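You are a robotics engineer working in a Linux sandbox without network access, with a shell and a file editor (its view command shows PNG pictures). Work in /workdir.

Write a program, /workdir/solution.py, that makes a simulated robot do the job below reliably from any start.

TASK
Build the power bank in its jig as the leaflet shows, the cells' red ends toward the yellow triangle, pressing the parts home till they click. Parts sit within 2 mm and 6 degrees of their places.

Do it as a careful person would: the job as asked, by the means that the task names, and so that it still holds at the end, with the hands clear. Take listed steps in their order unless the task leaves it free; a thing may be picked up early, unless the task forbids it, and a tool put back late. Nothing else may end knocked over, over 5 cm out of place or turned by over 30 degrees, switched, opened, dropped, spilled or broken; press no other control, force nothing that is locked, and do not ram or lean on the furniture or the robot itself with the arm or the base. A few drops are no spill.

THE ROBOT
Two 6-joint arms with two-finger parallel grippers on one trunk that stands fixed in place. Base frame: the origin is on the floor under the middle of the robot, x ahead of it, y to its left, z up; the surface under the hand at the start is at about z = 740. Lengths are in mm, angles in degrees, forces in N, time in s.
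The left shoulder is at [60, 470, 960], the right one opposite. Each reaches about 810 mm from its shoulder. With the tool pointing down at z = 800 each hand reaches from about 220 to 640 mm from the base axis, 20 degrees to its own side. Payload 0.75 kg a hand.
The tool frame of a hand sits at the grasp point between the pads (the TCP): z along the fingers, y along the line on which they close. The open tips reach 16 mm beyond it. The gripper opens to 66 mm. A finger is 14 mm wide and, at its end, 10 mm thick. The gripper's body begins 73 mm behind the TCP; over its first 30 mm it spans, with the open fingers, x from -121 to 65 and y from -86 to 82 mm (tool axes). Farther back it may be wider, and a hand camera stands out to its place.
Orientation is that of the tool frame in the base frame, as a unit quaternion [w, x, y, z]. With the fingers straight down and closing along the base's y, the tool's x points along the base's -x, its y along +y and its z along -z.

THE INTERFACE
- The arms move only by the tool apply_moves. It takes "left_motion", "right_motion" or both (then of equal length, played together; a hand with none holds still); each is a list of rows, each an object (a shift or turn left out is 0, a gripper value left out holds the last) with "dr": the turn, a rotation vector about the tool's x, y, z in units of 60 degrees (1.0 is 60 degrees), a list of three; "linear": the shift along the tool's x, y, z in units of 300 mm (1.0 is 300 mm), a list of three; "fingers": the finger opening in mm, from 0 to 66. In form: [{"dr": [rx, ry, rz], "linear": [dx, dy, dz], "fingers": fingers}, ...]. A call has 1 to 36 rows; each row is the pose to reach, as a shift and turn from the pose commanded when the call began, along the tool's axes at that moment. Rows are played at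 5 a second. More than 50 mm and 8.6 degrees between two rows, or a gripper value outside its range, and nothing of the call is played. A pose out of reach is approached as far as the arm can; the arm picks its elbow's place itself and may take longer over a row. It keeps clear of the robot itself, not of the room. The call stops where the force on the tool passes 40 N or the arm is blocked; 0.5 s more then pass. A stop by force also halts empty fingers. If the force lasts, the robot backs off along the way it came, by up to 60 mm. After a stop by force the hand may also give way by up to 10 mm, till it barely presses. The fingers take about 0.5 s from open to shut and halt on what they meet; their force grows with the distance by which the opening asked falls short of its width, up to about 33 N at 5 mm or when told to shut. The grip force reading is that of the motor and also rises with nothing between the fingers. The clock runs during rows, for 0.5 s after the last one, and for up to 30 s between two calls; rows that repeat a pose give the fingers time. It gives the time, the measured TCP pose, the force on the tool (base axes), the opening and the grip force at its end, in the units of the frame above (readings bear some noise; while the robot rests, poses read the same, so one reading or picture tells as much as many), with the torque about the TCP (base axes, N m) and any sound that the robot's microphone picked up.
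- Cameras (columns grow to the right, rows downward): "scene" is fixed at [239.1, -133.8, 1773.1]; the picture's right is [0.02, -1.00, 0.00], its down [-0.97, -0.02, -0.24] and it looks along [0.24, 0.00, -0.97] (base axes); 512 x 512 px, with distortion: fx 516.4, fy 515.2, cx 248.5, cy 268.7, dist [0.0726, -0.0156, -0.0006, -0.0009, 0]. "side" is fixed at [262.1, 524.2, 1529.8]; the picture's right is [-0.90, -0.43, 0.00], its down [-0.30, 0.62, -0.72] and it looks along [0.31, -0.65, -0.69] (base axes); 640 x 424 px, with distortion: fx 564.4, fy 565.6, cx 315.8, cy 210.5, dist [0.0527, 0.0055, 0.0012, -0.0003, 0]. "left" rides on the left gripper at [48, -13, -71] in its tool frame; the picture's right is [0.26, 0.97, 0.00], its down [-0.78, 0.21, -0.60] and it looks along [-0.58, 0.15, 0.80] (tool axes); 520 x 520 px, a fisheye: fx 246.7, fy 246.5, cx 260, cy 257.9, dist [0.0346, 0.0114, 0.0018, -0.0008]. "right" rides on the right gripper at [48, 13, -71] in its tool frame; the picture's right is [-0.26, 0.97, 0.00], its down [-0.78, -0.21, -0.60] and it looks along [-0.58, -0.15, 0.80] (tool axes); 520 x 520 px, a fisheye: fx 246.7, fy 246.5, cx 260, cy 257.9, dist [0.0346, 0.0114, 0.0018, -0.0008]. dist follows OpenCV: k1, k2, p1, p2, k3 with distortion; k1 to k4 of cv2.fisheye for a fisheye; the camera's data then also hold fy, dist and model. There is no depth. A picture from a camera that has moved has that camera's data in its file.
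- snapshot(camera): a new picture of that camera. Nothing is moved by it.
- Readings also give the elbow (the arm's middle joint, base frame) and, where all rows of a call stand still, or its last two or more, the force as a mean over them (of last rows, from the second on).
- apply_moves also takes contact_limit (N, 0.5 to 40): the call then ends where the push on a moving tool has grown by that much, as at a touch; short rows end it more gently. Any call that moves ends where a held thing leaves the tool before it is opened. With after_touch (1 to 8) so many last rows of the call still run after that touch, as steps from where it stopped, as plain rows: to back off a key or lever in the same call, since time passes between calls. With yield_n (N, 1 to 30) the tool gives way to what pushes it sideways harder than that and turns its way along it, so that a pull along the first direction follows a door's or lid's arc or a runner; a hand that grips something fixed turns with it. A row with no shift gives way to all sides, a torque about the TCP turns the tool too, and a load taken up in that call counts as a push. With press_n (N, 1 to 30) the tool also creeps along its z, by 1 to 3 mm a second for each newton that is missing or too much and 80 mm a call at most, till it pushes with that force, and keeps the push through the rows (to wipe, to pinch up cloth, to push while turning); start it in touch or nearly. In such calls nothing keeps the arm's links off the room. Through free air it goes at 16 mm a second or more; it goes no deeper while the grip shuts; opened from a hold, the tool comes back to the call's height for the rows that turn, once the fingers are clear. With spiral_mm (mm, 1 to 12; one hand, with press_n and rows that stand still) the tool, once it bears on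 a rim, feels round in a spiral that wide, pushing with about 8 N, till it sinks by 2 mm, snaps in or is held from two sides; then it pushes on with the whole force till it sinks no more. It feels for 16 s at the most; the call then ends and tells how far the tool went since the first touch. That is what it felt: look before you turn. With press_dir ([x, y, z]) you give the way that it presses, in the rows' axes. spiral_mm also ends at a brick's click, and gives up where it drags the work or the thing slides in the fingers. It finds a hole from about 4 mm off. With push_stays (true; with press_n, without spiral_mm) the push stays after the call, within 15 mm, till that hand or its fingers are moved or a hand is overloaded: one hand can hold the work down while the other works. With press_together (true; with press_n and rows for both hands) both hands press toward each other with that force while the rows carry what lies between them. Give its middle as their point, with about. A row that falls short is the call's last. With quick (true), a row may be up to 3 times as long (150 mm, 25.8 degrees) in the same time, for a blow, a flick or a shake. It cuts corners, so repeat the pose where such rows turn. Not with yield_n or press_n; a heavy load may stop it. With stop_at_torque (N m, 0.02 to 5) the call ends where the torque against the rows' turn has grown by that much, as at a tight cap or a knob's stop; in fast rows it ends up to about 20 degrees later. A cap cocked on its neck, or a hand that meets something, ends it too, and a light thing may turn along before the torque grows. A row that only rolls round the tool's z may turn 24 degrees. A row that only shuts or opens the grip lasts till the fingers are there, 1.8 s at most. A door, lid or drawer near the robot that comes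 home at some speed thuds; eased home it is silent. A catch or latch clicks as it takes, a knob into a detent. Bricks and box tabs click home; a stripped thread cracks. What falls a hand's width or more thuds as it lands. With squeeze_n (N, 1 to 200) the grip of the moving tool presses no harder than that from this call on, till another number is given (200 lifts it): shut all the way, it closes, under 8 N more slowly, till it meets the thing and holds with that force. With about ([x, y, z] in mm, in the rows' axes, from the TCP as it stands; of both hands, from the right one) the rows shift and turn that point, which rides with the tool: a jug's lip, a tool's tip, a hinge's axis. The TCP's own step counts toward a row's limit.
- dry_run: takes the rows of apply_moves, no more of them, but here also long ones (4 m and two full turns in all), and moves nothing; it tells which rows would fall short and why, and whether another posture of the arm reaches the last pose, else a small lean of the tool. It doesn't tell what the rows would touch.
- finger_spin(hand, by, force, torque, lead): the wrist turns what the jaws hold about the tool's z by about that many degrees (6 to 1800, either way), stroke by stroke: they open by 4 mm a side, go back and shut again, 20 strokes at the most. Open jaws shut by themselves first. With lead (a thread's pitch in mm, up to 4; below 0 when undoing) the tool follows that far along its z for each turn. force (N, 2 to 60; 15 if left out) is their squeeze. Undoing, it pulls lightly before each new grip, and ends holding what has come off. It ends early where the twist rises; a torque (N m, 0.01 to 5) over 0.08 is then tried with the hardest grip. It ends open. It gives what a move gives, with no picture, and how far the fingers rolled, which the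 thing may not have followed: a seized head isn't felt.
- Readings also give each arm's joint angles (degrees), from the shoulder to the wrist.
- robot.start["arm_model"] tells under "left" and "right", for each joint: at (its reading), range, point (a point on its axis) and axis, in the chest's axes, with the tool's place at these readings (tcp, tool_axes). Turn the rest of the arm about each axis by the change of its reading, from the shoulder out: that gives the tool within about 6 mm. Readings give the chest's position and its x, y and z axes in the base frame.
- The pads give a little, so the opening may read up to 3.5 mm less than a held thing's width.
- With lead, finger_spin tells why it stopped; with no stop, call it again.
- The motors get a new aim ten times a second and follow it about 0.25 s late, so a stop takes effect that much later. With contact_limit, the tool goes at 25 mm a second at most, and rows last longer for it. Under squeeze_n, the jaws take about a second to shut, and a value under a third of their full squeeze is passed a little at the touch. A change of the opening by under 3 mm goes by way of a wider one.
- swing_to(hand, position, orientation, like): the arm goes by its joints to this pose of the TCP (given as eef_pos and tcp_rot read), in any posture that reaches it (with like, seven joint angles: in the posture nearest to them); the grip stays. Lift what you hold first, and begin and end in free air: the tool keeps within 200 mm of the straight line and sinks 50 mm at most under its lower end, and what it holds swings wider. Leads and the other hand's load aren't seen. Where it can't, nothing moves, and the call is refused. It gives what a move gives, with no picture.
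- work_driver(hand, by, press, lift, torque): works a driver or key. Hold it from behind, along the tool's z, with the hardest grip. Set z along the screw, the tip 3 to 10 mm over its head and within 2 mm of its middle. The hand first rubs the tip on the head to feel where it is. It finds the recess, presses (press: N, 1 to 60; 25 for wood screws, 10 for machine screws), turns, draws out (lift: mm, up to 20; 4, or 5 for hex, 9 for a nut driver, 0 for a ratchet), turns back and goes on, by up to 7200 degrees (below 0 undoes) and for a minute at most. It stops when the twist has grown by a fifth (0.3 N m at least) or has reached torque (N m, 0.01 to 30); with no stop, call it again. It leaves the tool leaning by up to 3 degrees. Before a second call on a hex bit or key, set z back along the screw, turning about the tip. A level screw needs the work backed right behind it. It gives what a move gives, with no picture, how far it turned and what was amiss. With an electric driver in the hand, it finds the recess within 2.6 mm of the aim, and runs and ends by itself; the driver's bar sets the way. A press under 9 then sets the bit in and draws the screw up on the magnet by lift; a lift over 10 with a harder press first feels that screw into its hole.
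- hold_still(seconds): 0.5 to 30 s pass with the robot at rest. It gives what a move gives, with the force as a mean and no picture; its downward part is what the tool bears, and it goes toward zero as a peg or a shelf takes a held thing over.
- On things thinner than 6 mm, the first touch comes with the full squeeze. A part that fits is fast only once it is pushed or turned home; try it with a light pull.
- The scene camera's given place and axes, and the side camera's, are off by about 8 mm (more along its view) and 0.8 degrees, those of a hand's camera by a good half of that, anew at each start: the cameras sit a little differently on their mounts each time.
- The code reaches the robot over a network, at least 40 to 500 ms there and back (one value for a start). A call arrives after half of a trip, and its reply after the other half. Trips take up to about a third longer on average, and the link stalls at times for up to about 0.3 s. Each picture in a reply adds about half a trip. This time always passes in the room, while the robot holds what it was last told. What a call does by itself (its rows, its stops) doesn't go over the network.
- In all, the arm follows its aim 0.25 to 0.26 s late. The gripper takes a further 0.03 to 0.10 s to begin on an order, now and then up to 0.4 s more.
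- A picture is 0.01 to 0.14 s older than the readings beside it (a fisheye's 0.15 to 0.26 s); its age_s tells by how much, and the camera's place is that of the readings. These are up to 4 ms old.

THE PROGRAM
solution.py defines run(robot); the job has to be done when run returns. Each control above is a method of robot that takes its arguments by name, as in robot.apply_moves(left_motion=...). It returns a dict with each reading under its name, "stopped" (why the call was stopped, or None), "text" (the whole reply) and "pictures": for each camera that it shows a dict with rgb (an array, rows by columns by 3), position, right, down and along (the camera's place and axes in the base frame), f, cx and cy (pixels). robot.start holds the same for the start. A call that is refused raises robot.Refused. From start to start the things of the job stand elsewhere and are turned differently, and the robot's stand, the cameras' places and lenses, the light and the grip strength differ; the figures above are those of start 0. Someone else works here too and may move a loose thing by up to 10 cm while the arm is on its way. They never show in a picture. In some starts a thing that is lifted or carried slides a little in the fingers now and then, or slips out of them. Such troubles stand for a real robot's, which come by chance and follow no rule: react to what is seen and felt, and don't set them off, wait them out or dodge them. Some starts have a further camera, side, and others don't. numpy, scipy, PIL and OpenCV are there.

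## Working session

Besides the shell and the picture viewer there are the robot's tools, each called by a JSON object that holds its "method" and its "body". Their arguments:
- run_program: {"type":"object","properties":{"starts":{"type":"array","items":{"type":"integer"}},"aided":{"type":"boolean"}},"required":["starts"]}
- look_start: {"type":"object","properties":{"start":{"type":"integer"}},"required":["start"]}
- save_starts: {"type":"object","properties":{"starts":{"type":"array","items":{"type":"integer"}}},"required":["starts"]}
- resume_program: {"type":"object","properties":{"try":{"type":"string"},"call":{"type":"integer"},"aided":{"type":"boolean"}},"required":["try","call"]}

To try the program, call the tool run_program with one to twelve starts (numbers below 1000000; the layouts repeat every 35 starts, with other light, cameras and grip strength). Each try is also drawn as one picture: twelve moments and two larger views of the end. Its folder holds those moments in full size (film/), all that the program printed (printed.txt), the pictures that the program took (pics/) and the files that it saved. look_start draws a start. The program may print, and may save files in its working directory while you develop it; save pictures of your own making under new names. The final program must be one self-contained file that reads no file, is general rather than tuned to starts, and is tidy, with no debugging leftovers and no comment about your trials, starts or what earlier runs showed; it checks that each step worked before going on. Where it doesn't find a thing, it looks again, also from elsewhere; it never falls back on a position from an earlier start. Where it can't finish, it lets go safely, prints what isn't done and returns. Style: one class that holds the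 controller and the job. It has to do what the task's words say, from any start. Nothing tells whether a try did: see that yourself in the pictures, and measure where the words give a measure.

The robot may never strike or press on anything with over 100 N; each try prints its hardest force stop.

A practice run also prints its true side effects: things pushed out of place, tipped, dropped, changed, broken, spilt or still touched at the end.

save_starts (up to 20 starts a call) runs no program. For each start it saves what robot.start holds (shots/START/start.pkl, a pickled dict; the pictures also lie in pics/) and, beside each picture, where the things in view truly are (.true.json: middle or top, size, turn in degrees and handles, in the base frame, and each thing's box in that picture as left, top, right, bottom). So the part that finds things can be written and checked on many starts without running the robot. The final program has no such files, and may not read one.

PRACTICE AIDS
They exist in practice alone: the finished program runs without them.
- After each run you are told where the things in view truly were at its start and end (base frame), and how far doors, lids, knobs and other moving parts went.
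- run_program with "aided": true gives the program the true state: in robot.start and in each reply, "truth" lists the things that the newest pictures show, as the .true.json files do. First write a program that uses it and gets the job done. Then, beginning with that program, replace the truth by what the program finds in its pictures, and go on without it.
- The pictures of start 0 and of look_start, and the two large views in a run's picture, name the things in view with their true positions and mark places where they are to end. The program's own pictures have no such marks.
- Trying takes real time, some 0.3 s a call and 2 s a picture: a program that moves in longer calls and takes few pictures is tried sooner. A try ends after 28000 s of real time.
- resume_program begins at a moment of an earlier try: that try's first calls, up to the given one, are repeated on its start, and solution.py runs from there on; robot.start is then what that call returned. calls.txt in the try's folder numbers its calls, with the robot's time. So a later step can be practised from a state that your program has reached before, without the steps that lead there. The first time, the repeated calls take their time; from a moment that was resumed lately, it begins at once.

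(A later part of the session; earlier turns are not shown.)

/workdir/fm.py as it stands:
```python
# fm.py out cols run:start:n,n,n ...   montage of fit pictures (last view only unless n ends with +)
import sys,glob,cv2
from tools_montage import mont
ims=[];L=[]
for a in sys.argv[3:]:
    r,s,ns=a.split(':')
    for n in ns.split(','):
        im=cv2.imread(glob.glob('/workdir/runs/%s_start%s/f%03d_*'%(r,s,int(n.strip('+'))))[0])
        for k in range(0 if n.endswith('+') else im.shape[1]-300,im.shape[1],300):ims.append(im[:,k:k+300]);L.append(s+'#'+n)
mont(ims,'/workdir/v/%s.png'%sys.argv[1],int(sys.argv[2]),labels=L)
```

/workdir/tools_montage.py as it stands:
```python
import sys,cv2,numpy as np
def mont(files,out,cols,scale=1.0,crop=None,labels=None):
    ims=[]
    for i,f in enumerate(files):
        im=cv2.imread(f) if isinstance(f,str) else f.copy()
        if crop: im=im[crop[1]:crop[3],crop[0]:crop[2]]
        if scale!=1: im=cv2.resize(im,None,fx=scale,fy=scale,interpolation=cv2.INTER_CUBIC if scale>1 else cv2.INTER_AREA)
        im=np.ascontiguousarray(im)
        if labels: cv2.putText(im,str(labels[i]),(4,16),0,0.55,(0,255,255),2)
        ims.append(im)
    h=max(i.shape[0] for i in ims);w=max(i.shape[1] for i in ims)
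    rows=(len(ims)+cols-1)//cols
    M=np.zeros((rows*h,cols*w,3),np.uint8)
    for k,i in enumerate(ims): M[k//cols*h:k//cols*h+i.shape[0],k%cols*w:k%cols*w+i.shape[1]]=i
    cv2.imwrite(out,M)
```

```bash
cd /workdir && ./lg 038 6 660 830 | grep -v "refit\|locate\|push"; echo; ./lg 038 7 680 860 | grep -v "refit\|locate\|push"
```

```text
 666 1829 settle 2 [0.09 0.15 -0.18]
 669 1838 wiggle [-0.54 -1.01 1.] -> [2.25 -0.63 0.47] [-1.9 0.9 10.2]
 676 1852 pressed upper shell 8.6 TRUE(365 201 782 h0 t3)
 684 1883 settle 2 [-0.1 0.09 -0.2]
 687 1892 wiggle [-0.14 -0.48 1.] -> [-0.86 0.58 -3.41] [-1.1 1.9 3.9]
 [692] pop
 694 1906 pressed upper shell 2.3 TRUE(367 201 779 h0 t1)
 699 1919 plan upper shell left w47.8 g0.0 take 0.6 lean 2 gap 63.8 leave 0.6 lean 0 rise 0.0 SEAT 0.1s
 705 1944 settle 1 [0.65 0.14 -0.11]
 708 1948 held 0.78 263 gap 47.2 [0.22 0.07 -0.13 -0.14 -0.04 -0.09] (362.3 207.3 799.8 h0.6) TRUE(367 201 800 h0 t1) #135
 708 1948 put_aside
 708 1948 release (362.3 207.3 799.8 h0.6) seat (359.6 206.1 776.1 h0.9) gap 47.2 [-0.2 -0.7 -9.7]
 716 1965 MEND 1
 718 1978 settle 1 [-0.77 -0.44 -0.23]
 726 1994 pressed port panel 3.0 TRUE(279 200 771 h0)
 730 2007 settle 3 [-0.05 0.19 0.21]
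 738 2023 pressed torch panel 0.1 TRUE(449 200 771 h0)
 738 2023 lift button
 738 2023 RECOVER the button cannot be taken in its seat
 744 2042 settle 3 [-0.01 0.38 0.98]
 752 2058 pressed button 0.8 TRUE(295 188 777 h-156)
 752 2058 lift indicator
 752 2058 RECOVER the indicator cannot be taken in its seat
 754 2060 lift port panel
 754 2060 RECOVER the port panel cannot be taken in its seat
 756 2063 lift torch panel
 756 2063 RECOVER the torch panel cannot be taken in its seat
 760 2072 settle 1 [-0.38 -0.28 0.1]
 [763] pop
 768 2088 pressed port panel 2.6 TRUE(279 201 772 h0 t3)
 771 2097 settle 2 [0.66 0.2 1.15]
 779 2114 pressed torch panel 0.3 TRUE(449 200 771 h0)
 779 2114 lift button
 779 2114 RECOVER the button cannot be taken in its seat
 784 2126 settle 2 [-0.4 0.04 0.04]
 792 2143 pressed button 1.2 TRUE(295 189 777 h-156)
 792 2143 lift indicator
 792 2143 RECOVER the indicator cannot be taken in its seat
 794 2145 lift port panel
 794 2145 RECOVER the port panel cannot be taken in its seat
 796 2147 lift torch panel
 796 2147 RECOVER the torch panel cannot be taken in its seat
 798 2150 MENDED given_up 2
 798 2150 plan upper shell left w47.8 g3.3 take 2.1 lean 3 gap 63.8 leave 1.8 lean 0 rise 0.0 SEAT 0.3s
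 805 2167 settle 2 [0.3 0.26 0.11]
 808 2171 held 0.80 257 gap 47.0 [-0. 0.13 0.44 -0.31 -0.4 0.21] (363.4 207.1 801.2 h0.4) TRUE(368 201 801 h0 t1) #139
 810 2173 held 0.83 258 gap 47.0 [-0.04 -0. 0.05 -0.24 -0.01 0.01] (359.2 206.4 798.7 h0.9) TRUE(363 201 799 h0 t1) #140
 812 2175 held 0.86 257 gap 47.0 [-0.02 0.01 0.06 -0.23 0.04 -0.03] (359.1 205.7 791.8 h0.9) TRUE(364 200 792 h0 t1) #141
 [814] snap
 814 2182 release (359.5 204.5 786.4 h0.4) seat (358.8 205.7 777.2 h0.7) gap 47.0 [4.1 -4.1 14.]
 817 2187 DONE upper shell TRUE(364 198 782 h0 t13) clicks 8
 817 2187 INJECT flip
 817 2187 STEP 11 window cpu 365 mem 229
 817 2187 plan window right w25 g0.0 take 0.4 lean 8 gap 41 leave 0.4 lean 8 rise 0.0 (array([320., -42., 746.]), 120, 'up1.0') 0.8s
 828 2218 ground -0.26 calls 4
 830 2225 settle 2 [0.83 0.13 0.27]

 685 1827 settle 2 [0.7 -0.13 0.54]
 [687] snap
 688 1833 pressed port panel 0.7 clicked TRUE(280 100 771 h0)
 688 1833 DONE port panel TRUE(280 100 771 h0) clicks 8
 688 1833 STEP 10 upper shell cpu 307 mem 218
 688 1833 plan upper shell left w47.8 g0.0 take 4.0 lean 24 gap 63.8 leave 8.5 lean 24 rise 1.3 SEAT 0.7s
 694 1849 settle 2 [-0.66 -0.08 0.42]
 697 1852 held 0.77 488 gap 47.3 [-0.42 -0.01 -0.34 0.6 -0.1 -0.4] (323.1 -83.8 772.8 h0.3) TRUE(327 -85 773 h0 t1) #123
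 699 1856 held 0.80 471 gap 47.3 [-0.16 -0.01 0.03 0.3 0.02 -0.13] (359.8 99.4 799.4 h-0.0) TRUE(364 99 800 h0) #124
 701 1859 held 0.81 469 gap 47.3 [0.02 0.01 -0.09 0.21 0.01 -0.1] (359.9 100.9 791.6 h-0.1) TRUE(364 100 792 h0 t1) #125
 [704] pop
 704 1868 RECOVER the upper shell does not go in
 706 1870 put_aside
 706 1870 release (358.5 103.7 798.1 h-0.4) seat (360.1 100.9 776.8 h-0.3) gap 47.3 [1.2 -1.8 -1.4]
 714 1888 MEND 1
 721 1918 settle 6 [0.94 -1.04 2.55]
 730 1939 wiggle [0.05 -0.5 1.] -> [0.34 -1.49 1.59] [-3.8 7.3 18.8]
 737 1952 pressed port panel 7.5 TRUE(280 100 771 h0)
 [738] snap
 738 1955 settle 0 [-3.28 2.82 3.98]
 740 1960 pressed torch panel 7.7 clicked TRUE(450 100 771 h0)
 740 1960 MENDED given_up 1
 740 1960 plan upper shell left w47.8 g0.0 take 0.2 lean 3 gap 63.8 leave 0.1 lean 0 rise 0.0 SEAT 0.2s
 746 1974 settle 2 [-0.59 0.11 0.19]
 749 1978 held 0.79 281 gap 47.3 [0.39 0.01 0.01 -0.1 0.07 -0.48] (358.4 106.5 801.7 h0.8 up0.97) TRUE(363 106 802 h1 t14) #129
 751 1981 held 0.84 282 gap 47.3 [0.05 -0.02 -0.05 0.1 -0.09 0.01] (360.7 100.7 803.6 h0.1) TRUE(365 100 804 h0) #130
 753 1984 held 0.85 283 gap 47.3 [-0.06 -0. -0.06 0.17 -0. 0.01] (359.4 102.1 791.3 h0.1) TRUE(364 101 791 h0) #131
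 [756] pop
 756 1992 RECOVER the upper shell does not go in
 758 1994 put_aside
 758 1994 release (356.6 103.6 796.6 h0.1) seat (360.1 100.9 775.8 h-0.1) gap 47.3 [2.8 -3.8 -1.4]
 764 2007 overview scene
 770 2024 MEND 1
 773 2042 settle 2 [0.53 0.87 0.]
 781 2057 pressed port panel 2.7 TRUE(280 100 771 h0)
 784 2066 settle 2 [0.24 0.16 1.36]
 792 2082 pressed torch panel 1.3 TRUE(449 100 771 h-1)
 792 2082 lift button
 792 2082 RECOVER the button cannot be taken in its seat
 797 2095 settle 1 [0.13 0.56 -0.34]
 805 2110 pressed button 0.9 TRUE(295 89 777 h144)
 805 2110 lift indicator
 805 2110 RECOVER the indicator cannot be taken in its seat
 807 2113 lift port panel
 807 2113 RECOVER the port panel cannot be taken in its seat
 809 2115 lift torch panel
 809 2115 RECOVER the torch panel cannot be taken in its seat
 813 2124 settle 1 [-0.11 -0.1 -0.16]
 821 2139 pressed port panel 2.1 TRUE(280 100 771 h0)
 [823] snap
 823 2145 settle 1 [0.72 -0.75 4.05]
 [824] pop
 825 2150 pressed torch panel 7.6 clicked TRUE(450 100 771 h0)
 825 2150 lift button
 825 2150 RECOVER the button cannot be taken in its seat
 832 2170 settle 4 [-0.42 -0.22 0.24]
 840 2185 pressed button 0.4 TRUE(295 89 777 h144)
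 840 2185 lift indicator
 840 2185 RECOVER the indicator cannot be taken in its seat
 842 2187 lift port panel
 842 2187 RECOVER the port panel cannot be taken in its seat
 844 2190 lift torch panel
 844 2190 RECOVER the torch panel cannot be taken in its seat
 846 2192 MENDED given_up 2
 846 2192 plan upper shell left w47.8 g0.0 take 1.9 lean 5 gap 63.8 leave 1.8 lean 0 rise 0.0 SEAT 0.2s
 851 2204 settle 1 [-0.53 -0.47 -0.33]
 854 2208 held 0.85 421 gap 47.3 [-0.59 -0. -0.36 0.26 0.17 -0.16] (354.0 106.9 802.9 h0.2 up0.98) TRUE(358 106 803 h0 t13) #135
 856 2212 held 0.89 419 gap 47.3 [0.04 -0. 0.02 0.21 -0.02 -0.01] (359.9 101.3 802.2 h0.2) TRUE(364 100 802 h0) #136
 858 2215 held 0.88 418 gap 47.3 [0.01 -0.01 0.02 0.06 0.03 0.] (358.6 102.7 791.7 h0.1) TRUE(363 101 792 h0) #137
 [860] snap
 860 2222 release (361.1 98.0 785.9 h0.2) seat (360.4 100.5 776.0 h-0.0) gap 47.3 [-1. 2.2 10.4]
```

```bash
cd /workdir && for s in 17 8 9 10 12 13 6; do echo "== $s"; a=$(grep "STEP 10" runs/038_start$s/log.txt | awk '{print $1}'); b=$(grep "STEP 11" runs/038_start$s/log.txt | awk '{print $1}'); [ $s = 6 ] && b=694; ./lg 038 $s $a $b | grep -v "refit\|locate\|push\|STEP\|settle" | cut -c1-150; done
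```

```text
== 17
 450 1402 pressed port panel -0.4 clicked TRUE(329 0 771 h0)
 450 1402 DONE port panel TRUE(329 0 771 h0) clicks 9
 450 1402 plan upper shell right w47.8 g0.0 take 0.4 lean 8 gap 63.8 leave 0.8 lean 8 rise 0.0 SEAT 0.1s
 459 1422 held 0.93 386 gap 47.2 [0.47 0.09 -0.32 0.12 -0.03 -0.34] (379.4 -189.5 781.2 h-0.4) TRUE(377 -187 781 h0) #95
 461 1427 held 0.86 376 gap 47.2 [0.04 0.02 0.04 0.15 0.1 -0.01] (416.3 -5.4 799.3 h-0.3) TRUE(413 -2 799 h0 t1) #96
 463 1430 held 0.84 378 gap 47.2 [0.01 -0.01 0.05 -0.01 -0.02 -0.] (416.8 -2.3 795.1 h-0.4) TRUE(414 1 795 h0) #97
 466 1442 RECOVER the upper shell does not go in
 468 1445 plan upper shell right w47.8 g0.0 take - leave 4.9 lean 8 rise 0.0 SEAT 0.6s
 470 1447 held 0.85 375 gap 47.2 [-0.03 -0.01 0.01 0.04 0.02 0.02] (416.1 -3.6 795.3 h-0.3) TRUE(413 -1 795 h0) #98
 472 1450 held 0.82 375 gap 47.2 [-0.02 -0. 0.01 -0.04 0.01 0.01] (418.3 -3.2 793.3 h-0.1) TRUE(415 0 793 h0 t1) #99
 475 1461 RECOVER the upper shell does not go in
 477 1464 plan upper shell right w47.8 g0.0 take - leave 0.5 lean 8 rise 0.0 (array([308., 84., 745.]), 30, 'up1.0') 0.5s
 479 1468 held 0.13 378 gap 47.2 [-0.27 -0.01 -0.07 -0.08 0.11 0.06] (307.3 85.5 763.4 h30.1) TRUE(304 88 762 h31 t1) #100
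 482 1479 release (308.9 85.4 746.9 h30.1) seat (417.3 -3.6 776.1 h-0.2) gap 47.2 [-10.9 -24.7 6.7]
 489 1499 overview scene
 510 1581 plan upper shell left w47.8 g0.0 take 0.5 lean 8 gap 63.8 leave 0.9 lean 8 rise 0.0 SEAT 0.1s
 523 1633 held 0.05 391 gap 47.6 [0.4 -0.01 0.74 -0. -0.15 -0.07] (310.6 84.8 767.3 h30.6) TRUE(307 87 768 h31) #111
 525 1639 held 0.87 409 gap 47.6 [0.27 0.02 -0.03 0.42 0.06 -0.03] (416.3 -1.9 798.7 h-0.1) TRUE(414 1 799 h0) #112
 527 1643 held 0.85 404 gap 47.6 [-0.08 -0.01 -0. 0.21 -0. -0.03] (417.5 -3.7 794.3 h-0.4) TRUE(415 -1 794 h0) #113
 530 1653 release (417.5 -3.6 780.3 h-0.5) seat (416.9 -3.0 776.4 h-0.4) gap 47.6 [1.7 -2.5 4.9]
 [540] snap
 541 1682 pressed upper shell 1.2 clicked TRUE(414 0 777 h0)
 541 1682 DONE upper shell TRUE(414 0 777 h0) clicks 10
 541 1682 plan window right w17 g0.0 take 0.0 lean 0 gap 33 leave 0.0 lean 0 rise 0.0 SEAT 0.2s
== 8
 891 2569 pressed port panel 0.4 clicked TRUE(280 200 771 h0)
 891 2569 DONE port panel TRUE(280 200 771 h0) clicks 9
 891 2569 plan upper shell left w47.8 g0.0 take 0.0 lean 0 gap 63.8 leave 0.0 lean 0 rise 0.0 SEAT 0.1s
 901 2592 held 0.93 422 gap 47.3 [0.07 0. -0.19 -0.3 0.02 0.32] (325.0 15.1 777.8 h-0.3) TRUE(327 15 777 h0 t2) #177
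 903 2596 held 0.88 405 gap 47.3 [-0. -0.01 0.03 -0.12 0. 0.03] (363.6 198.3 800.6 h-0.4) TRUE(365 198 801 h0) #178
 905 2598 held 0.86 412 gap 47.3 [0.03 0. 0.02 -0.12 0.03 -0.] (362.5 200.2 793.5 h-0.3) TRUE(364 200 794 h0 t1) #179
 908 2606 RECOVER the upper shell does not go in
 910 2608 plan upper shell left w47.8 g0.0 take - leave 4.0 lean 1 rise 0.0 SEAT 0.1s
 912 2610 held 0.88 415 gap 47.3 [-0.02 -0. 0.02 0.07 0.53 -0.01] (362.0 201.5 800.9 h-0.2) TRUE(364 201 802 h0) #180
 914 2612 held 0.86 407 gap 47.3 [0.03 0.02 -0.07 0.02 0.05 0.02] (364.2 199.5 793.0 h-0.2) TRUE(366 199 793 h0) #181
 917 2620 RECOVER the upper shell does not go in
 919 2622 plan upper shell left w47.8 g0.0 take - leave 7.9 lean 0 rise 0.0 SEAT 0.3s
 921 2624 held 0.88 422 gap 47.3 [0.1 -0.02 -0.09 0.22 1.82 -0.04] (362.7 200.4 800.4 h-0.2) TRUE(364 200 801 h0 t1) #182
 923 2626 held 0.86 411 gap 47.3 [-0.05 -0.02 0.02 0.01 -0.02 0.02] (364.8 198.9 793.1 h-0.3) TRUE(366 199 794 h0) #183
 926 2634 release (364.0 200.0 778.9 h-0.3) seat (363.4 200.3 776.1 h-0.3) gap 47.3 [1.6 -3.2 6.2]
 933 2647 overview scene
 [940] snap
 941 2669 pressed upper shell 1.3 clicked TRUE(365 200 777 h0)
 941 2669 DONE upper shell TRUE(365 200 777 h0) clicks 10
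 941 2669 plan window right w17 g0.0 take 0.4 lean 8 gap 33 leave 0.4 lean 8 rise 0.0 (array([312., -30., 746.]), 0, 'up1.0') 0.5s
== 9
 686 1954 pressed port panel 0.2 clicked TRUE(280 200 771 h1)
 686 1954 DONE port panel TRUE(280 200 771 h1) clicks 9
 686 1954 plan upper shell left w47.8 g0.0 take 0.0 lean 0 gap 63.8 leave 0.0 lean 0 rise 0.0 SEAT 0.1s
 697 1981 held 0.90 410 gap 47.2 [0.22 0.01 -0.33 0.76 -0.03 -0.23] (327.2 13.7 776.6 h-0.7) TRUE(327 13 777 h0 t1) #146
 699 1985 held 0.88 408 gap 47.2 [-0.01 0.01 -0.14 0.62 0.05 0.02] (364.7 202.2 799.1 h-0.2) TRUE(363 202 799 h0 t1) #147
 701 1988 held 0.88 402 gap 47.2 [0.02 -0. -0.03 0.26 0.03 -0.] (366.3 200.9 791.9 h-0.3) TRUE(365 201 792 h0 t1) #148
 704 1997 release (365.5 200.7 778.2 h-0.4) seat (366.1 200.6 775.9 h-0.4) gap 47.2 [-1. 0.5 5.4]
 [712] snap
 713 2019 pressed upper shell 1.8 clicked TRUE(364 200 777 h0)
 713 2019 DONE upper shell TRUE(364 200 777 h0) clicks 10
 713 2019 plan window right w25 g0.0 take 0.4 lean 8 gap 41 leave 0.4 lean 8 rise 0.0 (array([330., -32., 746.]), 90, 'up1.0') 1.0s
== 10
 569 1656 pressed port panel 0.6 clicked TRUE(280 100 771 h0)
 569 1656 DONE port panel TRUE(280 100 771 h0) clicks 9
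 569 1656 plan upper shell left w47.8 g3.3 take 1.8 lean 16 gap 63.8 leave 3.7 lean 16 rise 0.2 SEAT 0.6s
 579 1680 held 0.85 652 gap 47.4 [-0.09 0.09 -0.04 0.7 -0.04 0.16] (323.3 -81.8 773.0 h0.4) TRUE(328 -85 773 h0) #115
 581 1685 held 0.84 636 gap 47.4 [-0.04 -0.01 -0.07 0.36 0.06 -0.12] (357.2 104.0 799.0 h0.1) TRUE(363 101 799 h0) #116
 583 1688 held 0.87 633 gap 47.4 [-0. -0.02 -0.05 0.07 0.01 -0.03] (358.2 103.7 790.8 h-0.1) TRUE(364 101 791 h0) #117
 586 1698 release (360.9 102.8 782.6 h-0.1) seat (358.9 103.6 776.1 h-0.0) gap 47.4 [-2.4 2.8 12.1]
 596 1732 wiggle [0.93 -0.16 1.] -> [0.78 -0.12 0.89] [0. 1.4 10.8]
 603 1747 pressed upper shell 8.0 TRUE(366 100 782 h0 t3)
 613 1786 wiggle [-0.08 0.47 1.] -> [1.08 -0.89 0.54] [-0.2 0.3 12.4]
 620 1800 pressed upper shell 8.2 TRUE(366 101 782 h0 t3)
 630 1841 wiggle [0.33 0.07 1.] -> [1.64 -1.25 0.7] [-1.8 4.5 8.5]
 637 1855 pressed upper shell 8.2 TRUE(366 101 782 h0 t3)
 642 1868 turn_over
 642 1868 plan upper shell left w47.8 g0.0 take 0.6 lean 3 gap 63.8 leave 0.6 lean 0 rise 0.0 SEAT 0.1s
 651 1898 held 0.67 281 gap 47.3 [0.67 0.05 -0.23 0.1 -0.25 0.06] (359.9 103.8 802.7 h-0.1) TRUE(366 101 803 h0 t4) #125
 653 1901 held 0.84 281 gap 47.3 [-0.01 0.01 -0.12 0.14 -0.06 0.01] (358.2 103.7 795.9 h-0.2) TRUE(364 101 796 h0 t1) #126
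 655 1904 held 0.85 281 gap 47.3 [0.03 -0. -0.05 0.14 0. -0.01] (359.9 102.9 795.2 h0.1) TRUE(366 100 795 h0) #127
 658 1914 RECOVER the upper shell does not go in
 660 1916 plan upper shell left w47.8 g0.0 take - leave 7.7 lean 0 rise 0.0 SEAT 0.7s
 662 1918 held 0.84 281 gap 47.3 [0.04 0.01 -0.06 0.14 1.03 -0.04] (357.6 102.8 798.2 h0.1) TRUE(363 100 798 h0 t1) #128
 664 1921 held 0.85 281 gap 47.3 [-0.03 -0.02 0. 0.04 0. 0.01] (358.8 102.5 792.4 h-0.1) TRUE(365 100 792 h0 t1) #129
 667 1931 RECOVER the upper shell does not go in
 669 1933 plan upper shell left w47.8 g0.0 take - leave 11.7 lean 0 rise 0.0 SEAT 0.4s
 671 1935 held 0.79 280 gap 47.3 [-0.04 0.01 0.02 -0.06 -1.56 0.04] (357.2 103.7 798.0 h-0.1) TRUE(363 101 798 h0 t2) #130
 673 1938 held 0.83 280 gap 47.3 [-0.05 0. -0.09 0.04 -0.06 -0.] (358.9 102.3 792.6 h-0.1) TRUE(365 100 793 h0) #131
 676 1948 release (358.7 103.0 778.8 h0.0) seat (358.9 102.9 776.0 h-0.0) gap 47.3 [0.7 0.5 4.4]
 683 1963 overview scene
 [689] snap
 690 1985 pressed upper shell 0.8 clicked TRUE(365 100 777 h0)
 690 1985 DONE upper shell TRUE(365 100 777 h0) clicks 10
 690 1985 plan window right w17 g0.0 take 0.0 lean 0 gap 33 leave 0.0 lean 0 rise 0.0 (array([264., -44., 746.]), 0, 'up1.0') 0.9s
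== 12
 673 1987 pressed port panel 1.0 clicked TRUE(280 200 771 h-1)
 673 1987 DONE port panel TRUE(280 200 771 h-1) clicks 9
 673 1987 plan upper shell left w47.8 g0.0 take 0.0 lean 0 gap 63.8 leave 0.0 lean 0 rise 0.0 SEAT 0.2s
 682 2006 held 0.91 429 gap 47.2 [-0.12 0.12 -0.36 0.52 0.05 0.19] (327.2 14.2 776.8 h-0.4) TRUE(327 15 777 h0) #137
 684 2010 held 0.89 419 gap 47.2 [-0.02 0.02 -0.01 0.37 0. 0.02] (365.7 199.1 800.9 h0.1) TRUE(365 200 801 h0) #138
 686 2014 held 0.87 418 gap 47.2 [0.02 -0.01 -0.09 0.22 0.08 -0.01] (365.6 199.2 793.1 h-0.1) TRUE(365 200 793 h0) #139
 689 2023 RECOVER the upper shell does not go in
 691 2025 plan upper shell left w47.8 g0.0 take - leave 4.0 lean 1 rise 0.0 SEAT 0.2s
 693 2027 held 0.89 422 gap 47.2 [-0.01 -0.01 0.03 0.06 0.26 0.01] (365.2 198.4 799.7 h-0.0) TRUE(364 200 800 h0 t1) #140
 695 2030 held 0.86 421 gap 47.2 [0.01 -0.01 -0.08 0.06 0.07 -0.01] (365.1 199.9 793.1 h-0.0) TRUE(365 201 793 h0) #141
 698 2040 release (366.9 198.0 781.7 h-0.2) seat (365.7 199.0 776.0 h-0.1) gap 47.2 [1.2 0.2 12.]
 710 2074 wiggle [-0.4 0.17 1.] -> [0.35 -0.4 0.48] [1.1 -0.2 13.6]
 717 2088 pressed upper shell 9.5 TRUE(366 200 782 h0 t3)
 727 2127 wiggle [0.49 -0. 1.] -> [1.22 -1.12 0.87] [1. 0.7 11.8]
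 [732] snap
 733 2139 pressed upper shell 1.5 clicked TRUE(365 200 777 h0)
 733 2139 DONE upper shell TRUE(365 200 777 h0) clicks 10
 733 2139 plan window right w17 g0.0 take 0.4 lean 8 gap 33 leave 0.4 lean 8 rise 0.0 (array([312., -30., 746.]), 0, 'up1.0') 0.9s
== 13
 537 1566 pressed port panel -1.4 clicked TRUE(279 50 771 h0)
 537 1566 DONE port panel TRUE(279 50 771 h0) clicks 8
 537 1566 plan upper shell right w47.8 g3.3 take 0.4 lean 8 gap 63.8 leave 0.8 lean 8 rise 0.0 SEAT 0.5s
 546 1584 held 0.90 530 gap 47.3 [-0.32 0.11 -0.02 0.34 -0.23 -0.44] (325.8 -141.8 781.5 h-0.9) TRUE(328 -138 781 h0 t1) #100
 548 1588 held 0.81 516 gap 47.3 [0. 0.02 0.06 0.33 0.09 -0.06] (362.5 41.8 800.4 h-0.7) TRUE(363 46 800 h0) #101
 550 1592 held 0.85 525 gap 47.3 [-0.03 -0. 0.01 -0.07 0.04 0.03] (363.9 46.9 794.5 h-0.6) TRUE(364 51 794 h0 t1) #102
 553 1602 RECOVER the upper shell does not go in
 555 1604 plan upper shell right w47.8 g3.3 take - leave 4.9 lean 8 rise 0.0 SEAT 0.4s
 557 1606 held 0.83 524 gap 47.3 [0.03 -0.02 0.04 0.17 0.14 -0.03] (363.9 44.0 796.7 h-0.9) TRUE(364 48 797 h0 t1) #103
 559 1608 held 0.86 508 gap 47.3 [0. 0.01 0.06 -0.08 0.06 0.04] (364.7 46.6 796.2 h-0.8) TRUE(365 50 796 h0 t1) #104
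 562 1618 RECOVER the upper shell does not go in
 564 1620 plan upper shell right w47.8 g3.3 take - leave 8.8 lean 8 rise 0.0 SEAT 0.5s
 566 1622 held 0.86 524 gap 47.3 [0.01 -0.01 0.01 0.07 0.01 -0.01] (363.2 45.3 796.5 h-0.8) TRUE(363 50 797 h0 t1) #105
 568 1626 held 0.86 507 gap 47.3 [0.01 0. 0.05 -0.04 0.03 0.02] (364.8 47.0 797.2 h-0.6) TRUE(365 51 797 h0 t1) #106
 571 1636 RECOVER the upper shell does not go in
 573 1638 plan upper shell right w47.8 g3.3 take - leave 12.7 lean 8 rise 0.0 SEAT 0.5s
 575 1640 held 0.83 525 gap 47.3 [-0.01 -0.01 -0.03 -0.01 0.01 -0.01] (363.5 44.0 793.4 h-1.0) TRUE(364 48 794 h0) #107
 577 1643 held 0.84 469 gap 47.3 [-0.06 -0.01 0.04 -0.05 0.07 0.03] (365.2 48.5 795.9 h-0.9) TRUE(365 52 796 h0 t1) #108
 581 1658 wiggle [0.42 0.05 2.41] -> [-0.59 -0.87 -1.26] [-5.5 -11.3 3.6]
 582 1661 release (365.0 46.5 781.9 h-0.9) seat (364.6 46.2 776.4 h-1.0) gap 47.3 [-4.1 -6.7 4.8]
 589 1676 overview scene
 [595] snap
 596 1698 pressed upper shell 0.8 clicked TRUE(364 50 777 h0)
 596 1698 DONE upper shell TRUE(364 50 777 h0) clicks 9
 596 1698 plan window right w17 g0.0 take 0.0 lean 0 gap 33 leave 0.0 lean 0 rise 0.0 SEAT 0.4s
== 6
 624 1717 pressed port panel 0.7 clicked TRUE(279 200 771 h0)
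 624 1717 DONE port panel TRUE(279 200 771 h0) clicks 9
 624 1717 plan upper shell left w47.8 g0.0 take 0.0 lean 0 gap 63.8 leave 0.0 lean 0 rise 0.0 SEAT 0.3s
 633 1737 held 0.91 387 gap 47.2 [0.3 0.07 -0.82 -0.42 0.36 0.18] (325.8 22.1 777.6 h0.8) TRUE(328 16 777 h0 t2) #126
 635 1741 held 0.89 379 gap 47.2 [0.01 -0.01 0.01 -0.09 0.05 0.02] (358.9 207.1 800.1 h0.6) TRUE(364 201 801 h0 t1) #127
 637 1744 held 0.87 379 gap 47.2 [0.01 -0. 0.01 -0.11 -0.01 -0.01] (358.4 207.3 791.1 h1.1) TRUE(363 202 792 h0 t1) #128
 640 1753 release (360.3 205.8 781.0 h0.7) seat (358.9 206.2 776.0 h0.7) gap 47.2 [0.8 0.4 15.]
 651 1783 wiggle [-0.58 0.6 1.] -> [0.78 -0.49 0.74] [-5.9 7.1 11.5]
 658 1797 pressed upper shell 8.6 TRUE(365 200 782 h0 t3)
 669 1838 wiggle [-0.54 -1.01 1.] -> [2.25 -0.63 0.47] [-1.9 0.9 10.2]
 676 1852 pressed upper shell 8.6 TRUE(365 201 782 h0 t3)
 687 1892 wiggle [-0.14 -0.48 1.] -> [-0.86 0.58 -3.41] [-1.1 1.9 3.9]
 [692] pop
 694 1906 pressed upper shell 2.3 TRUE(367 201 779 h0 t1)
```

```bash
cd /workdir && ./lg 038 6 757 768; ./lg 038 6 684 694; ./lg 038 11 815 821; cat sol_wig.py | head -70
```

```text
 760 2072 settle 1 [-0.38 -0.28 0.1]
 762 2076 push left 3.3333333333333335 [0.11 -0.94 3.88] [-0.6 -2.8 10.7]
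 [763] pop
 763 2078 push left 6.666666666666667 [-0.63 0.32 3.92] [-3.4 1.7 11.]
 764 2080 push left 10.0 [-0.87 0.57 3.75] [-0.1 -2.1 15.8]
 765 2082 push left 13.333333333333334 [-1.11 -0.07 2.99] [3.2 -6.9 20.3]
 766 2084 push left 16.666666666666668 [-1.25 -0.05 2.81] [2.3 -6.3 23.3]
 767 2085 push left 20.0 [-1.24 -0.08 2.6] [-0.4 -2.8 25.6]
 768 2088 pressed port panel 2.6 TRUE(279 201 772 h0 t3)
 684 1883 settle 2 [-0.1 0.09 -0.2]
 687 1892 wiggle [-0.14 -0.48 1.] -> [-0.86 0.58 -3.41] [-1.1 1.9 3.9]
 688 1894 push left 3.3333333333333335 [-0.77 0.57 4.02] [1.2 -4.2 9.1]
 689 1896 push left 6.666666666666667 [-0.86 0.8 3.5] [-0.8 0.8 10.6]
 690 1898 push left 10.0 [-0.72 0.58 2.95] [4.2 -6.3 16.1]
 691 1900 push left 13.333333333333334 [-0.76 0.62 2.82] [5.3 -7.6 18.6]
 [692] pop
 692 1902 push left 16.666666666666668 [-1.1 0.77 2.5] [5.6 -7.9 21.5]
 693 1904 push left 20.0 [-1.02 1.28 2.28] [7.7 -8.8 24.5]
 694 1906 pressed upper shell 2.3 TRUE(367 201 779 h0 t1)
 815 2315 pressed port panel 3.1 clicked TRUE(280 201 771 h0)
 [817] pop, pop
 818 2325 settle 2 [0.35 -0.07 0.47]
 [820] snap
 820 2329 push left 3.3333333333333335 [0.74 -0.44 3.59] [-0.9 0.4 6.7]
 [821] pop
 821 2331 pressed torch panel 3.6 clicked TRUE(449 201 771 h0 t1)
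 821 2331 lift button
 821 2331 RECOVER the button cannot be taken in its seat
import sys; sys.path.insert(0,'/workdir')
from lib.xp import *
import json
START=int(os.getcwd().split('start')[1]);rng=np.random.default_rng(START)
OUT=open('pecks.jsonl','w',buffering=1)
class X(Traced):
    keep=False
    def run(s):
        s.prepare();s.take_stock()
        for part in s.parts:
            if part.name in('lower shell','torch panel','port panel','upper shell'):
                try:s.build_in(part);part.done=True
                except Mishap as e:s.log('FAIL',e);break
        s.finish()
    def wrist(s,arm,pose,point,offsets):
        joints=s.solve(arm,pose)
        def state(j):h=s.hand(arm,j);return np.r_[apply(h,point)[:2],untwist(h@inverse(pose))[5]/DEG]
        J=np.array([state(joints+d)-state(joints) for d in np.eye(6)[3:]*.01]).T/.01
        return np.c_[np.zeros((len(offsets),3)),np.linalg.solve(J,np.transpose(offsets)).T]
    def insert(s,part,hold):
        arm,touch=hold.arm,hold.grip.touch
        twin=inverse(s.seat_of(part))@hold.pose
        rim={'lower shell':7.1,'upper shell':9.4}.get(part.name,9.7);low=max(hold.rise,part.kind.rest)
        goal=lambda h,o=(0,0):shift(z=h)@s.seat_of(part)@shift(*o)@twin@inverse(part.in_hand)
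        bottom=lambda:apply(part.in_hand@inverse(twin),(0,0,part.model.low[2]))
        def err(h):
            b=shift(z=part.model.low[2]);return six(inverse(shift(z=h)@s.seat_of(part)@b)@s.hand(arm)@part.in_hand@inverse(twin)@b).round(2).tolist()
        def relook():
            a=part.in_hand;v=s.look(arm);r=s.refit_held(arm,v);s.refit_assembly(v,s.seat_of(part)[:3,3]);return r,six(inverse(a)@part.in_hand).round(2).tolist()
        for h in(rim+15,rim+7):
            s.travel(arm,goal(h))
            if relook()[0]:return
        n=0 if getattr(part,'tested',0) or part is s.parts[0] else 12;part.tested=1
        half=max(part.model.high[:2]);h=max(rim-5,low-1)
        def circling(top,end,radii,o,centre=np.zeros(3)):
            t=np.arange(len(radii));ph=rng.uniform(0,6.3)
            off=np.c_[np.cos(t*.85+ph),np.sin(t*.85+ph),np.sin(t*.53+ph)*.5/half/DEG]*np.array(radii)[:,None]+centre
            return list(np.array([s.solve(arm,goal(z,o)) for z in np.linspace(top,end,len(radii))])+s.wrist(arm,goal(rim,o),bottom(),off))
        order=rng.permutation(4)
        for k in range(n+6):
            o=rng.uniform(-.8,.8,2)*(k<n and k>=4);variant=int(order[k%4]) if k<n else (0,2,1)[k%3];t=s.robot.n;mid=None
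            s.move(arm,goal(rim+11,o),stride=3)
            lead=s.line(arm,arm.joints,s.solve(arm,goal(rim+2.5,o)),1.2)
            if variant<2:
                R=(1.2,2.2)[variant];s.glide(arm,lead+circling(rim+2.3,h,R*np.minimum(1,np.minimum(np.arange(30)/3,np.arange(30)[::-1]/4)),o),free=False,holds=2)
            elif variant==2:
                s.glide(arm,lead+s.line(arm,lead[-1],s.solve(arm,goal(rim-2,o)),.8),free=False,holds=1);mid=err(rim-2)
                here=s.hand(arm);g=goal(rim+mid[2]-2,o);c=-np.r_[(apply(here,bottom())-apply(g,bottom()))[:2],untwist(here@inverse(g))[5]/DEG]
                path=circling(rim-2,h,np.r_[np.linspace(0,3,26),2,1,0],o,c);keep=arm.joints;arm.joints=np.r_[s.solve(arm,goal(rim-1.9,o))[:3],keep[3:]]
                s.glide(arm,path,free=False,holds=2)
            else:s.glide(arm,lead+s.line(arm,lead[-1],s.solve(arm,goal(h,o)),.8),free=False,holds=2)
            e=err(h);f=arm.force.round(1).tolist();heard=s.robot.last.get('heard');true=s.true(part)
            rec=dict(part=part.name,start=START,arm=arm.name,w=hold.grip.width,lean=round(float(np.arccos(-goal(0)[2,2].clip(-1,1))/DEG)),k=k,v=variant,o=o.round(2).tolist(),h=h,e=e,mid=mid,f=f,heard=heard,n=t)
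            if k>=n and e[2]<2.5:print(json.dumps(dict(rec,d=None,slid=False)),file=OUT);break
            s.move(arm,goal(rim+12),stride=1.5);s.move(arm,goal(rim+6),stride=1.2)
            slid,d=relook()
            print(json.dumps(dict(rec,d=d,slid=bool(slid))),file=OUT)
            if slid:return
        if not s.clicked:s.move(arm,goal(low-.8),stride=.8,free=False)
        s.release(arm,hold.gap)
        if not s.clicked:
            view=s.look(arm);s.refit_assembly(view,s.seat_of(part)[:3,3]);part.pose=shift(z=part.kind.rest)@s.seat_of(part);s.track(part,[view],spread(1,1,1.5,1,1,2))
def run(robot):
    Quiet.cap=1750;go(robot,X)
```

```bash
cd /workdir && ./lg 038 19 40 70; ./lg 038 18 520 700 | grep -v "push\|locate" | cut -c1-170 | head -70
```

```text
 41 114 calibrate right 6 [-1.24 -0.54 -0.33 3.26 0.26 2.2 0.75 -0.49 0.17 6.71 -0.08 -3.89 0.39 0.73 -0.56]
 44 126 overview scene
 44 126 obstacles (367.3 98.8 740.0 h0.3) (383.4 -115.4 740.0 h0.3) [235. -557.]-[541. -345.] [247. -545.]-[529. -357.] [655. -87.]-[840. 331.]
 45 126 overview scene
 51 145 locate lower shell at [331. -8.] 0.37 m176 (331.4 -3.9 759.5 h0.1) TRUE(328 -7 760 h0) #1 4.4s
 56 160 locate lower shell at [208. -9.] 0.26 m-40 (231.2 -1.8 748.0 h0.2 up-1.00) TRUE(328 -7 760 h0) #2 5.0s
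 [60] stopped in row 3 (right hand): the force on the tool passed its limit at 40 N (the readings are from after the stop) (hand on the robot's body) 
 60 174 RECOVER None
 65 179 END cpu 36
 521 1401 refit torch panel 0.63 136 [0.42 0.06 -0.5 0.12 -0.46 0.23] (494.3 43.3 773.4 h-0.4) TRUE(499 51 773 h0) #103
 524 1421 settle 1 [-0.56 0.47 -0.76]
 [526] snap
 527 1427 pressed torch panel -0.2 clicked TRUE(499 51 771 h0)
 527 1427 DONE torch panel TRUE(499 51 771 h0) clicks 8
 527 1427 STEP 9 port panel cpu 247 mem 227
 527 1427 plan port panel right w38.7 g3.0 take 0.5 lean 8 gap 54.7 leave 0.0 lean 1 rise 0.0 SEAT 0.2s
 531 1439 refit port panel 0.84 86 [-0.37 -0.42 -0.13 0.42 -1.2 -0.12] (422.8 -328.2 752.2 h-172.2 up0.99) TRUE(432 -322 752 h-171 t8) #105
 533 1441 refit port panel 0.79 187 [0.18 0.04 0.16 0.04 0.08 0.1] (423.0 -328.2 752.4 h-172.1 up0.99) TRUE(432 -322 752 h-171 t8) #106
 534 1446 settle 1 [-0.07 -0.18 -0.88]
 537 1450 held 0.80 96 gap 38.3 [-0.77 0.07 0.01 -0.07 0.16 -0.05] (423.9 -326.2 775.8 h-171.6 up0.99) TRUE(433 -320 775 h-171 t8) #107
 540 1458 held 0.88 76 gap 38.3 [-0.15 0.02 0.13 -0.04 -0.02 0.04] (323.9 45.5 796.9 h-0.6) TRUE(328 51 797 h0 t1) #108
 542 1461 held 0.81 72 gap 38.3 [-0.01 0.06 0.09 -0.03 -0.24 0.02] (324.4 46.4 790.5 h-0.5) TRUE(329 52 790 h0 t1) #109
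 546 1476 wiggle [-1.38 -0.42 -0.16] -> [-0.03 2.01 -2.67] [-12.6 -23. 3.5]
 547 1478 release (323.9 47.4 775.8 h-0.5) seat (324.5 44.9 771.7 h-0.5) gap 38.8 [7.9 16.4 7.2]
 551 1483 refit port panel 0.47 50 [-0.71 -0.33 0.43 0.02 -0.26 0.15] (324.0 44.8 774.1 h-0.3) TRUE(330 52 776 h-3 t20) #110
 556 1511 settle 3 [-0.18 0.09 -0.07]
 565 1531 wiggle [-0. 0.5 1.] -> [2.24 -0.04 1.41] [-9.1 -18.7 5.8]
 572 1544 pressed port panel 4.1 TRUE(331 52 776 h-5 t24)
 580 1576 overview scene
 592 1620 plan port panel left w38.7 g3.0 take 0.0 lean 0 gap 54.7 leave 0.0 lean 0 rise 0.0 SEAT 0.2s
 595 1638 refit port panel 0.44 169 [-0.19 -0.08 0.12 0. 0.02 5.52] (327.2 46.0 777.8 h-10.6) TRUE(331 52 776 h-5 t24) #115
 597 1650 refit port panel 0.41 378 [0.05 0.08 0.08 0.01 -0.01 -1.71] (327.3 46.1 777.9 h-12.3) TRUE(331 52 776 h-5 t24) #117
 597 1650 ground 0.00 calls 0
 600 1672 settle 3 [-0.18 -0.51 -0.54]
 [602] stopped in row 5 (left hand): the held thing left the tool 
 602 1676 RECOVER the left arm was stopped: stopped in row 5 (left hand): the held thing left the tool
 613 1710 overview scene
 636 1805 plan port panel None 0.8s
 636 1805 RECOVER the port panel lies where the hands cannot take it
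 641 1828 overview scene
 641 1828 plan port panel None 0.8s
 641 1828 RECOVER the port panel lies where the hands cannot take it
 641 1828 plan port panel None 0.7s
 641 1828 RECOVER the port panel lies where the hands cannot take it
 642 1828 overview scene
 664 1932 overview scene
 681 1998 plan port panel None 0.7s
 681 1998 RECOVER the port panel lies where the hands cannot take it
 683 2010 plan port panel None 0.7s
 683 2010 RECOVER the port panel lies where the hands cannot take it
 689 2024 overview scene
 689 2024 plan port panel None 0.9s
 689 2024 RECOVER the port panel lies where the hands cannot take it
 689 2024 plan port panel None 0.8s
 689 2024 RECOVER the port panel lies where the hands cannot take it
 690 2024 overview scene
 690 2024 plan port panel None 0.7s
 690 2024 RECOVER the port panel lies where the hands cannot take it
 690 2024 plan port panel None 0.8s
 690 2024 RECOVER the port panel lies where the hands cannot take it
 691 2024 overview scene
 691 2024 plan port panel None 0.8s
 691 2024 RECOVER the port panel lies where the hands cannot take it
 691 2024 plan port panel None 0.5s
 691 2024 RECOVER the port panel lies where the hands cannot take it
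 692 2024 overview scene
 692 2024 plan port panel None 0.8s
 692 2024 RECOVER the port panel lies where the hands cannot take it
 692 2024 plan port panel None 0.6s
 692 2024 RECOVER the port panel lies where the hands cannot take it
 693 2024 overview scene
 693 2024 plan port panel None 0.8s
 693 2024 RECOVER the port panel lies where the hands cannot take it
 693 2024 plan port panel None 0.6s
 693 2024 RECOVER the port panel lies where the hands cannot take it
 694 2024 overview scene
 694 2024 plan port panel None 0.6s
 694 2024 RECOVER the port panel lies where the hands cannot take it
 694 2024 plan port panel None 0.6s
```

```bash
cd /workdir && grep -E "STEP" runs/038_start26/log.txt | cut -c1-50; a=$(grep "STEP 9" runs/038_start26/log.txt | awk '{print $1}'); ./lg 038 26 $a 960 | grep -v "push\|locate\|refit" | cut -c1-160 | head -70; ./py fm.py b 3 038:19:1,2 038:18:108,109,110,115,117
```

```text
 152   535 STEP 0 lower shell cpu 100 mem 225
 176   618 STEP 1 cell cpu 129 mem 225
 240   815 STEP 2 cell cpu 152 mem 225
 304   987 STEP 3 cell cpu 161 mem 225
 427  1351 STEP 4 cell cpu 196 mem 225
 485  1528 STEP 5 charge board cpu 226 mem 225
 518  1641 STEP 6 indicator cpu 253 mem 225
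 543  1711 STEP 7 button cpu 260 mem 225
 609  1907 STEP 8 torch panel cpu 282 mem 225
 686  2152 STEP 9 port panel cpu 322 mem 225
 686 2152 pressed torch panel 0.9 clicked TRUE(450 200 771 h-1)
 686 2152 DONE torch panel TRUE(450 200 771 h-1) clicks 8
 686 2152 STEP 9 port panel cpu 322 mem 225
 686 2152 plan port panel right w6 g1.0 take 5.7 lean 29 gap 22 leave 11.1 lean 40 rise 0.0 (array([338., -34., 754.]), 120, 'up1.0') 1.4s
 696 2184 settle 3 [-0.14 -0.05 0.54]
 699 2189 held 0.65 63 gap 5.0 [-0.2 -0.05 -0.08 0.11 -0.63 0.07] (535.6 2.3 766.7 h105.9 up0.97) TRUE(535 -1 768 h106 t12) #128
 702 2198 held 0.59 62 gap 5.0 [0.73 0.09 0.25 -0.01 -0.26 0.15] (341.6 -34.0 766.4 h119.2) TRUE(340 -36 766 h119 t1) #129
 705 2207 release (341.6 -32.7 755.0 h119.7) seat (279.2 199.8 770.8 h0.7) gap 5.0 [-1.1 -6.8 11.2]
 709 2213 plan port panel left w6 g0.0 take 0.7 lean 0 gap 15 leave 2.8 lean 0 rise 4.9 SEAT 0.3s
 715 2247 RECOVER the port panel is not where it was
 725 2290 overview scene
 748 2388 plan port panel left w6 g0.0 take 0.7 lean 0 gap 15 leave 2.8 lean 0 rise 4.9 SEAT 0.2s
 752 2414 ground 0.00 calls 0
 754 2431 settle 2 [0.2 -0.58 0.42]
 757 2435 held 0.33 91 gap 4.9 [0.01 -0.15 0.11 0.25 -0.03 -0.23] (342.0 -32.8 770.3 h-60.1) TRUE(341 -34 771 h119 t3) #142
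 759 2441 held 0.30 99 gap 4.9 [-0.15 -0.03 0.02 0.14 0.03 0.17] (279.6 200.2 792.2 h0.4) TRUE(280 201 793 h-180 t2) #143
 761 2446 held 0.25 104 gap 4.9 [-0. 0. 0. 0. 0. 0.] (280.1 199.9 787.1 h1.0) TRUE(281 201 788 h-180 t2) #144
 765 2462 wiggle [-0.4 0.04 1.14] -> [-1.26 0.14 -3.62] [-2.5 1. 3.4]
 766 2464 release (279.3 200.4 775.3 h0.9) seat (279.7 200.1 771.4 h0.8) gap 4.9 [-3.1 3.1 4.5]
 772 2492 settle 1 [-0.82 0.29 -0.43]
 780 2510 pressed port panel -1.5 TRUE(280 200 771 h-180)
 788 2543 overview scene
 811 2642 plan port panel left w38.7 g3.0 take 3.7 lean 0 gap 54.7 leave 0.4 lean 0 rise 0.0 SEAT 0.2s
 814 2660 RECOVER the port panel is not where it was
 819 2677 overview scene
 825 2696 plan port panel left w38.7 g3.0 take 3.7 lean 0 gap 54.7 leave 0.4 lean 0 rise 0.0 SEAT 0.1s
 828 2712 RECOVER the port panel is not where it was
 835 2733 plan port panel left w38.7 g3.0 take 3.7 lean 0 gap 54.7 leave 0.4 lean 0 rise 0.0 SEAT 0.1s
 838 2749 RECOVER the port panel is not where it was
 843 2766 overview scene
 849 2784 plan port panel left w38.7 g3.0 take 3.7 lean 0 gap 54.7 leave 0.4 lean 0 rise 0.0 SEAT 0.2s
 854 2810 RECOVER the port panel is not where it was
 861 2832 plan port panel left w38.7 g3.0 take 3.7 lean 0 gap 54.7 leave 0.4 lean 0 rise 0.0 SEAT 0.1s
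 864 2848 RECOVER the port panel is not where it was
 869 2865 overview scene
 875 2884 plan port panel left w38.7 g3.0 take 3.7 lean 0 gap 54.7 leave 0.4 lean 0 rise 0.0 SEAT 0.2s
 878 2902 RECOVER the port panel is not where it was
 885 2924 plan port panel left w38.7 g3.0 take 3.7 lean 0 gap 54.7 leave 0.4 lean 0 rise 0.0 SEAT 0.1s
 888 2941 RECOVER the port panel is not where it was
 893 2961 overview scene
 899 2980 plan port panel left w38.7 g3.0 take 3.7 lean 0 gap 54.7 leave 0.4 lean 0 rise 0.0 SEAT 0.2s
 902 3000 RECOVER the port panel is not where it was
 909 3025 plan port panel left w38.7 g3.0 take 3.7 lean 0 gap 54.7 leave 0.4 lean 0 rise 0.0 SEAT 0.2s
 912 3046 RECOVER the port panel is not where it was
 917 3066 overview scene
 933 3133 plan port panel left w38.7 g3.0 take 3.7 lean 0 gap 54.7 leave 0.4 lean 0 rise 0.0 SEAT 0.2s
 938 3164 ground 0.00 calls 0
 939 3181 settle 1 [-0.38 0.17 -1.15]
 942 3186 held 0.51 78 gap 38.4 [-0.22 0.12 0.01 0.03 -1.62 -0.81] (279.7 201.4 794.4 h179.5) TRUE(281 201 795 h-180) #186
 945 3196 held 0.76 87 gap 38.4 [-0.11 -0. 0.16 0.09 0.23 -0.53] (281.0 199.0 795.7 h1.2) TRUE(282 199 796 h1 t2) #187
 947 3200 held 0.78 91 gap 38.4 [-0.05 0. 0.11 0.01 0.18 -0.21] (279.7 199.6 786.9 h1.1) TRUE(280 200 788 h1 t2) #188
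 948 3203 END cpu 703
```

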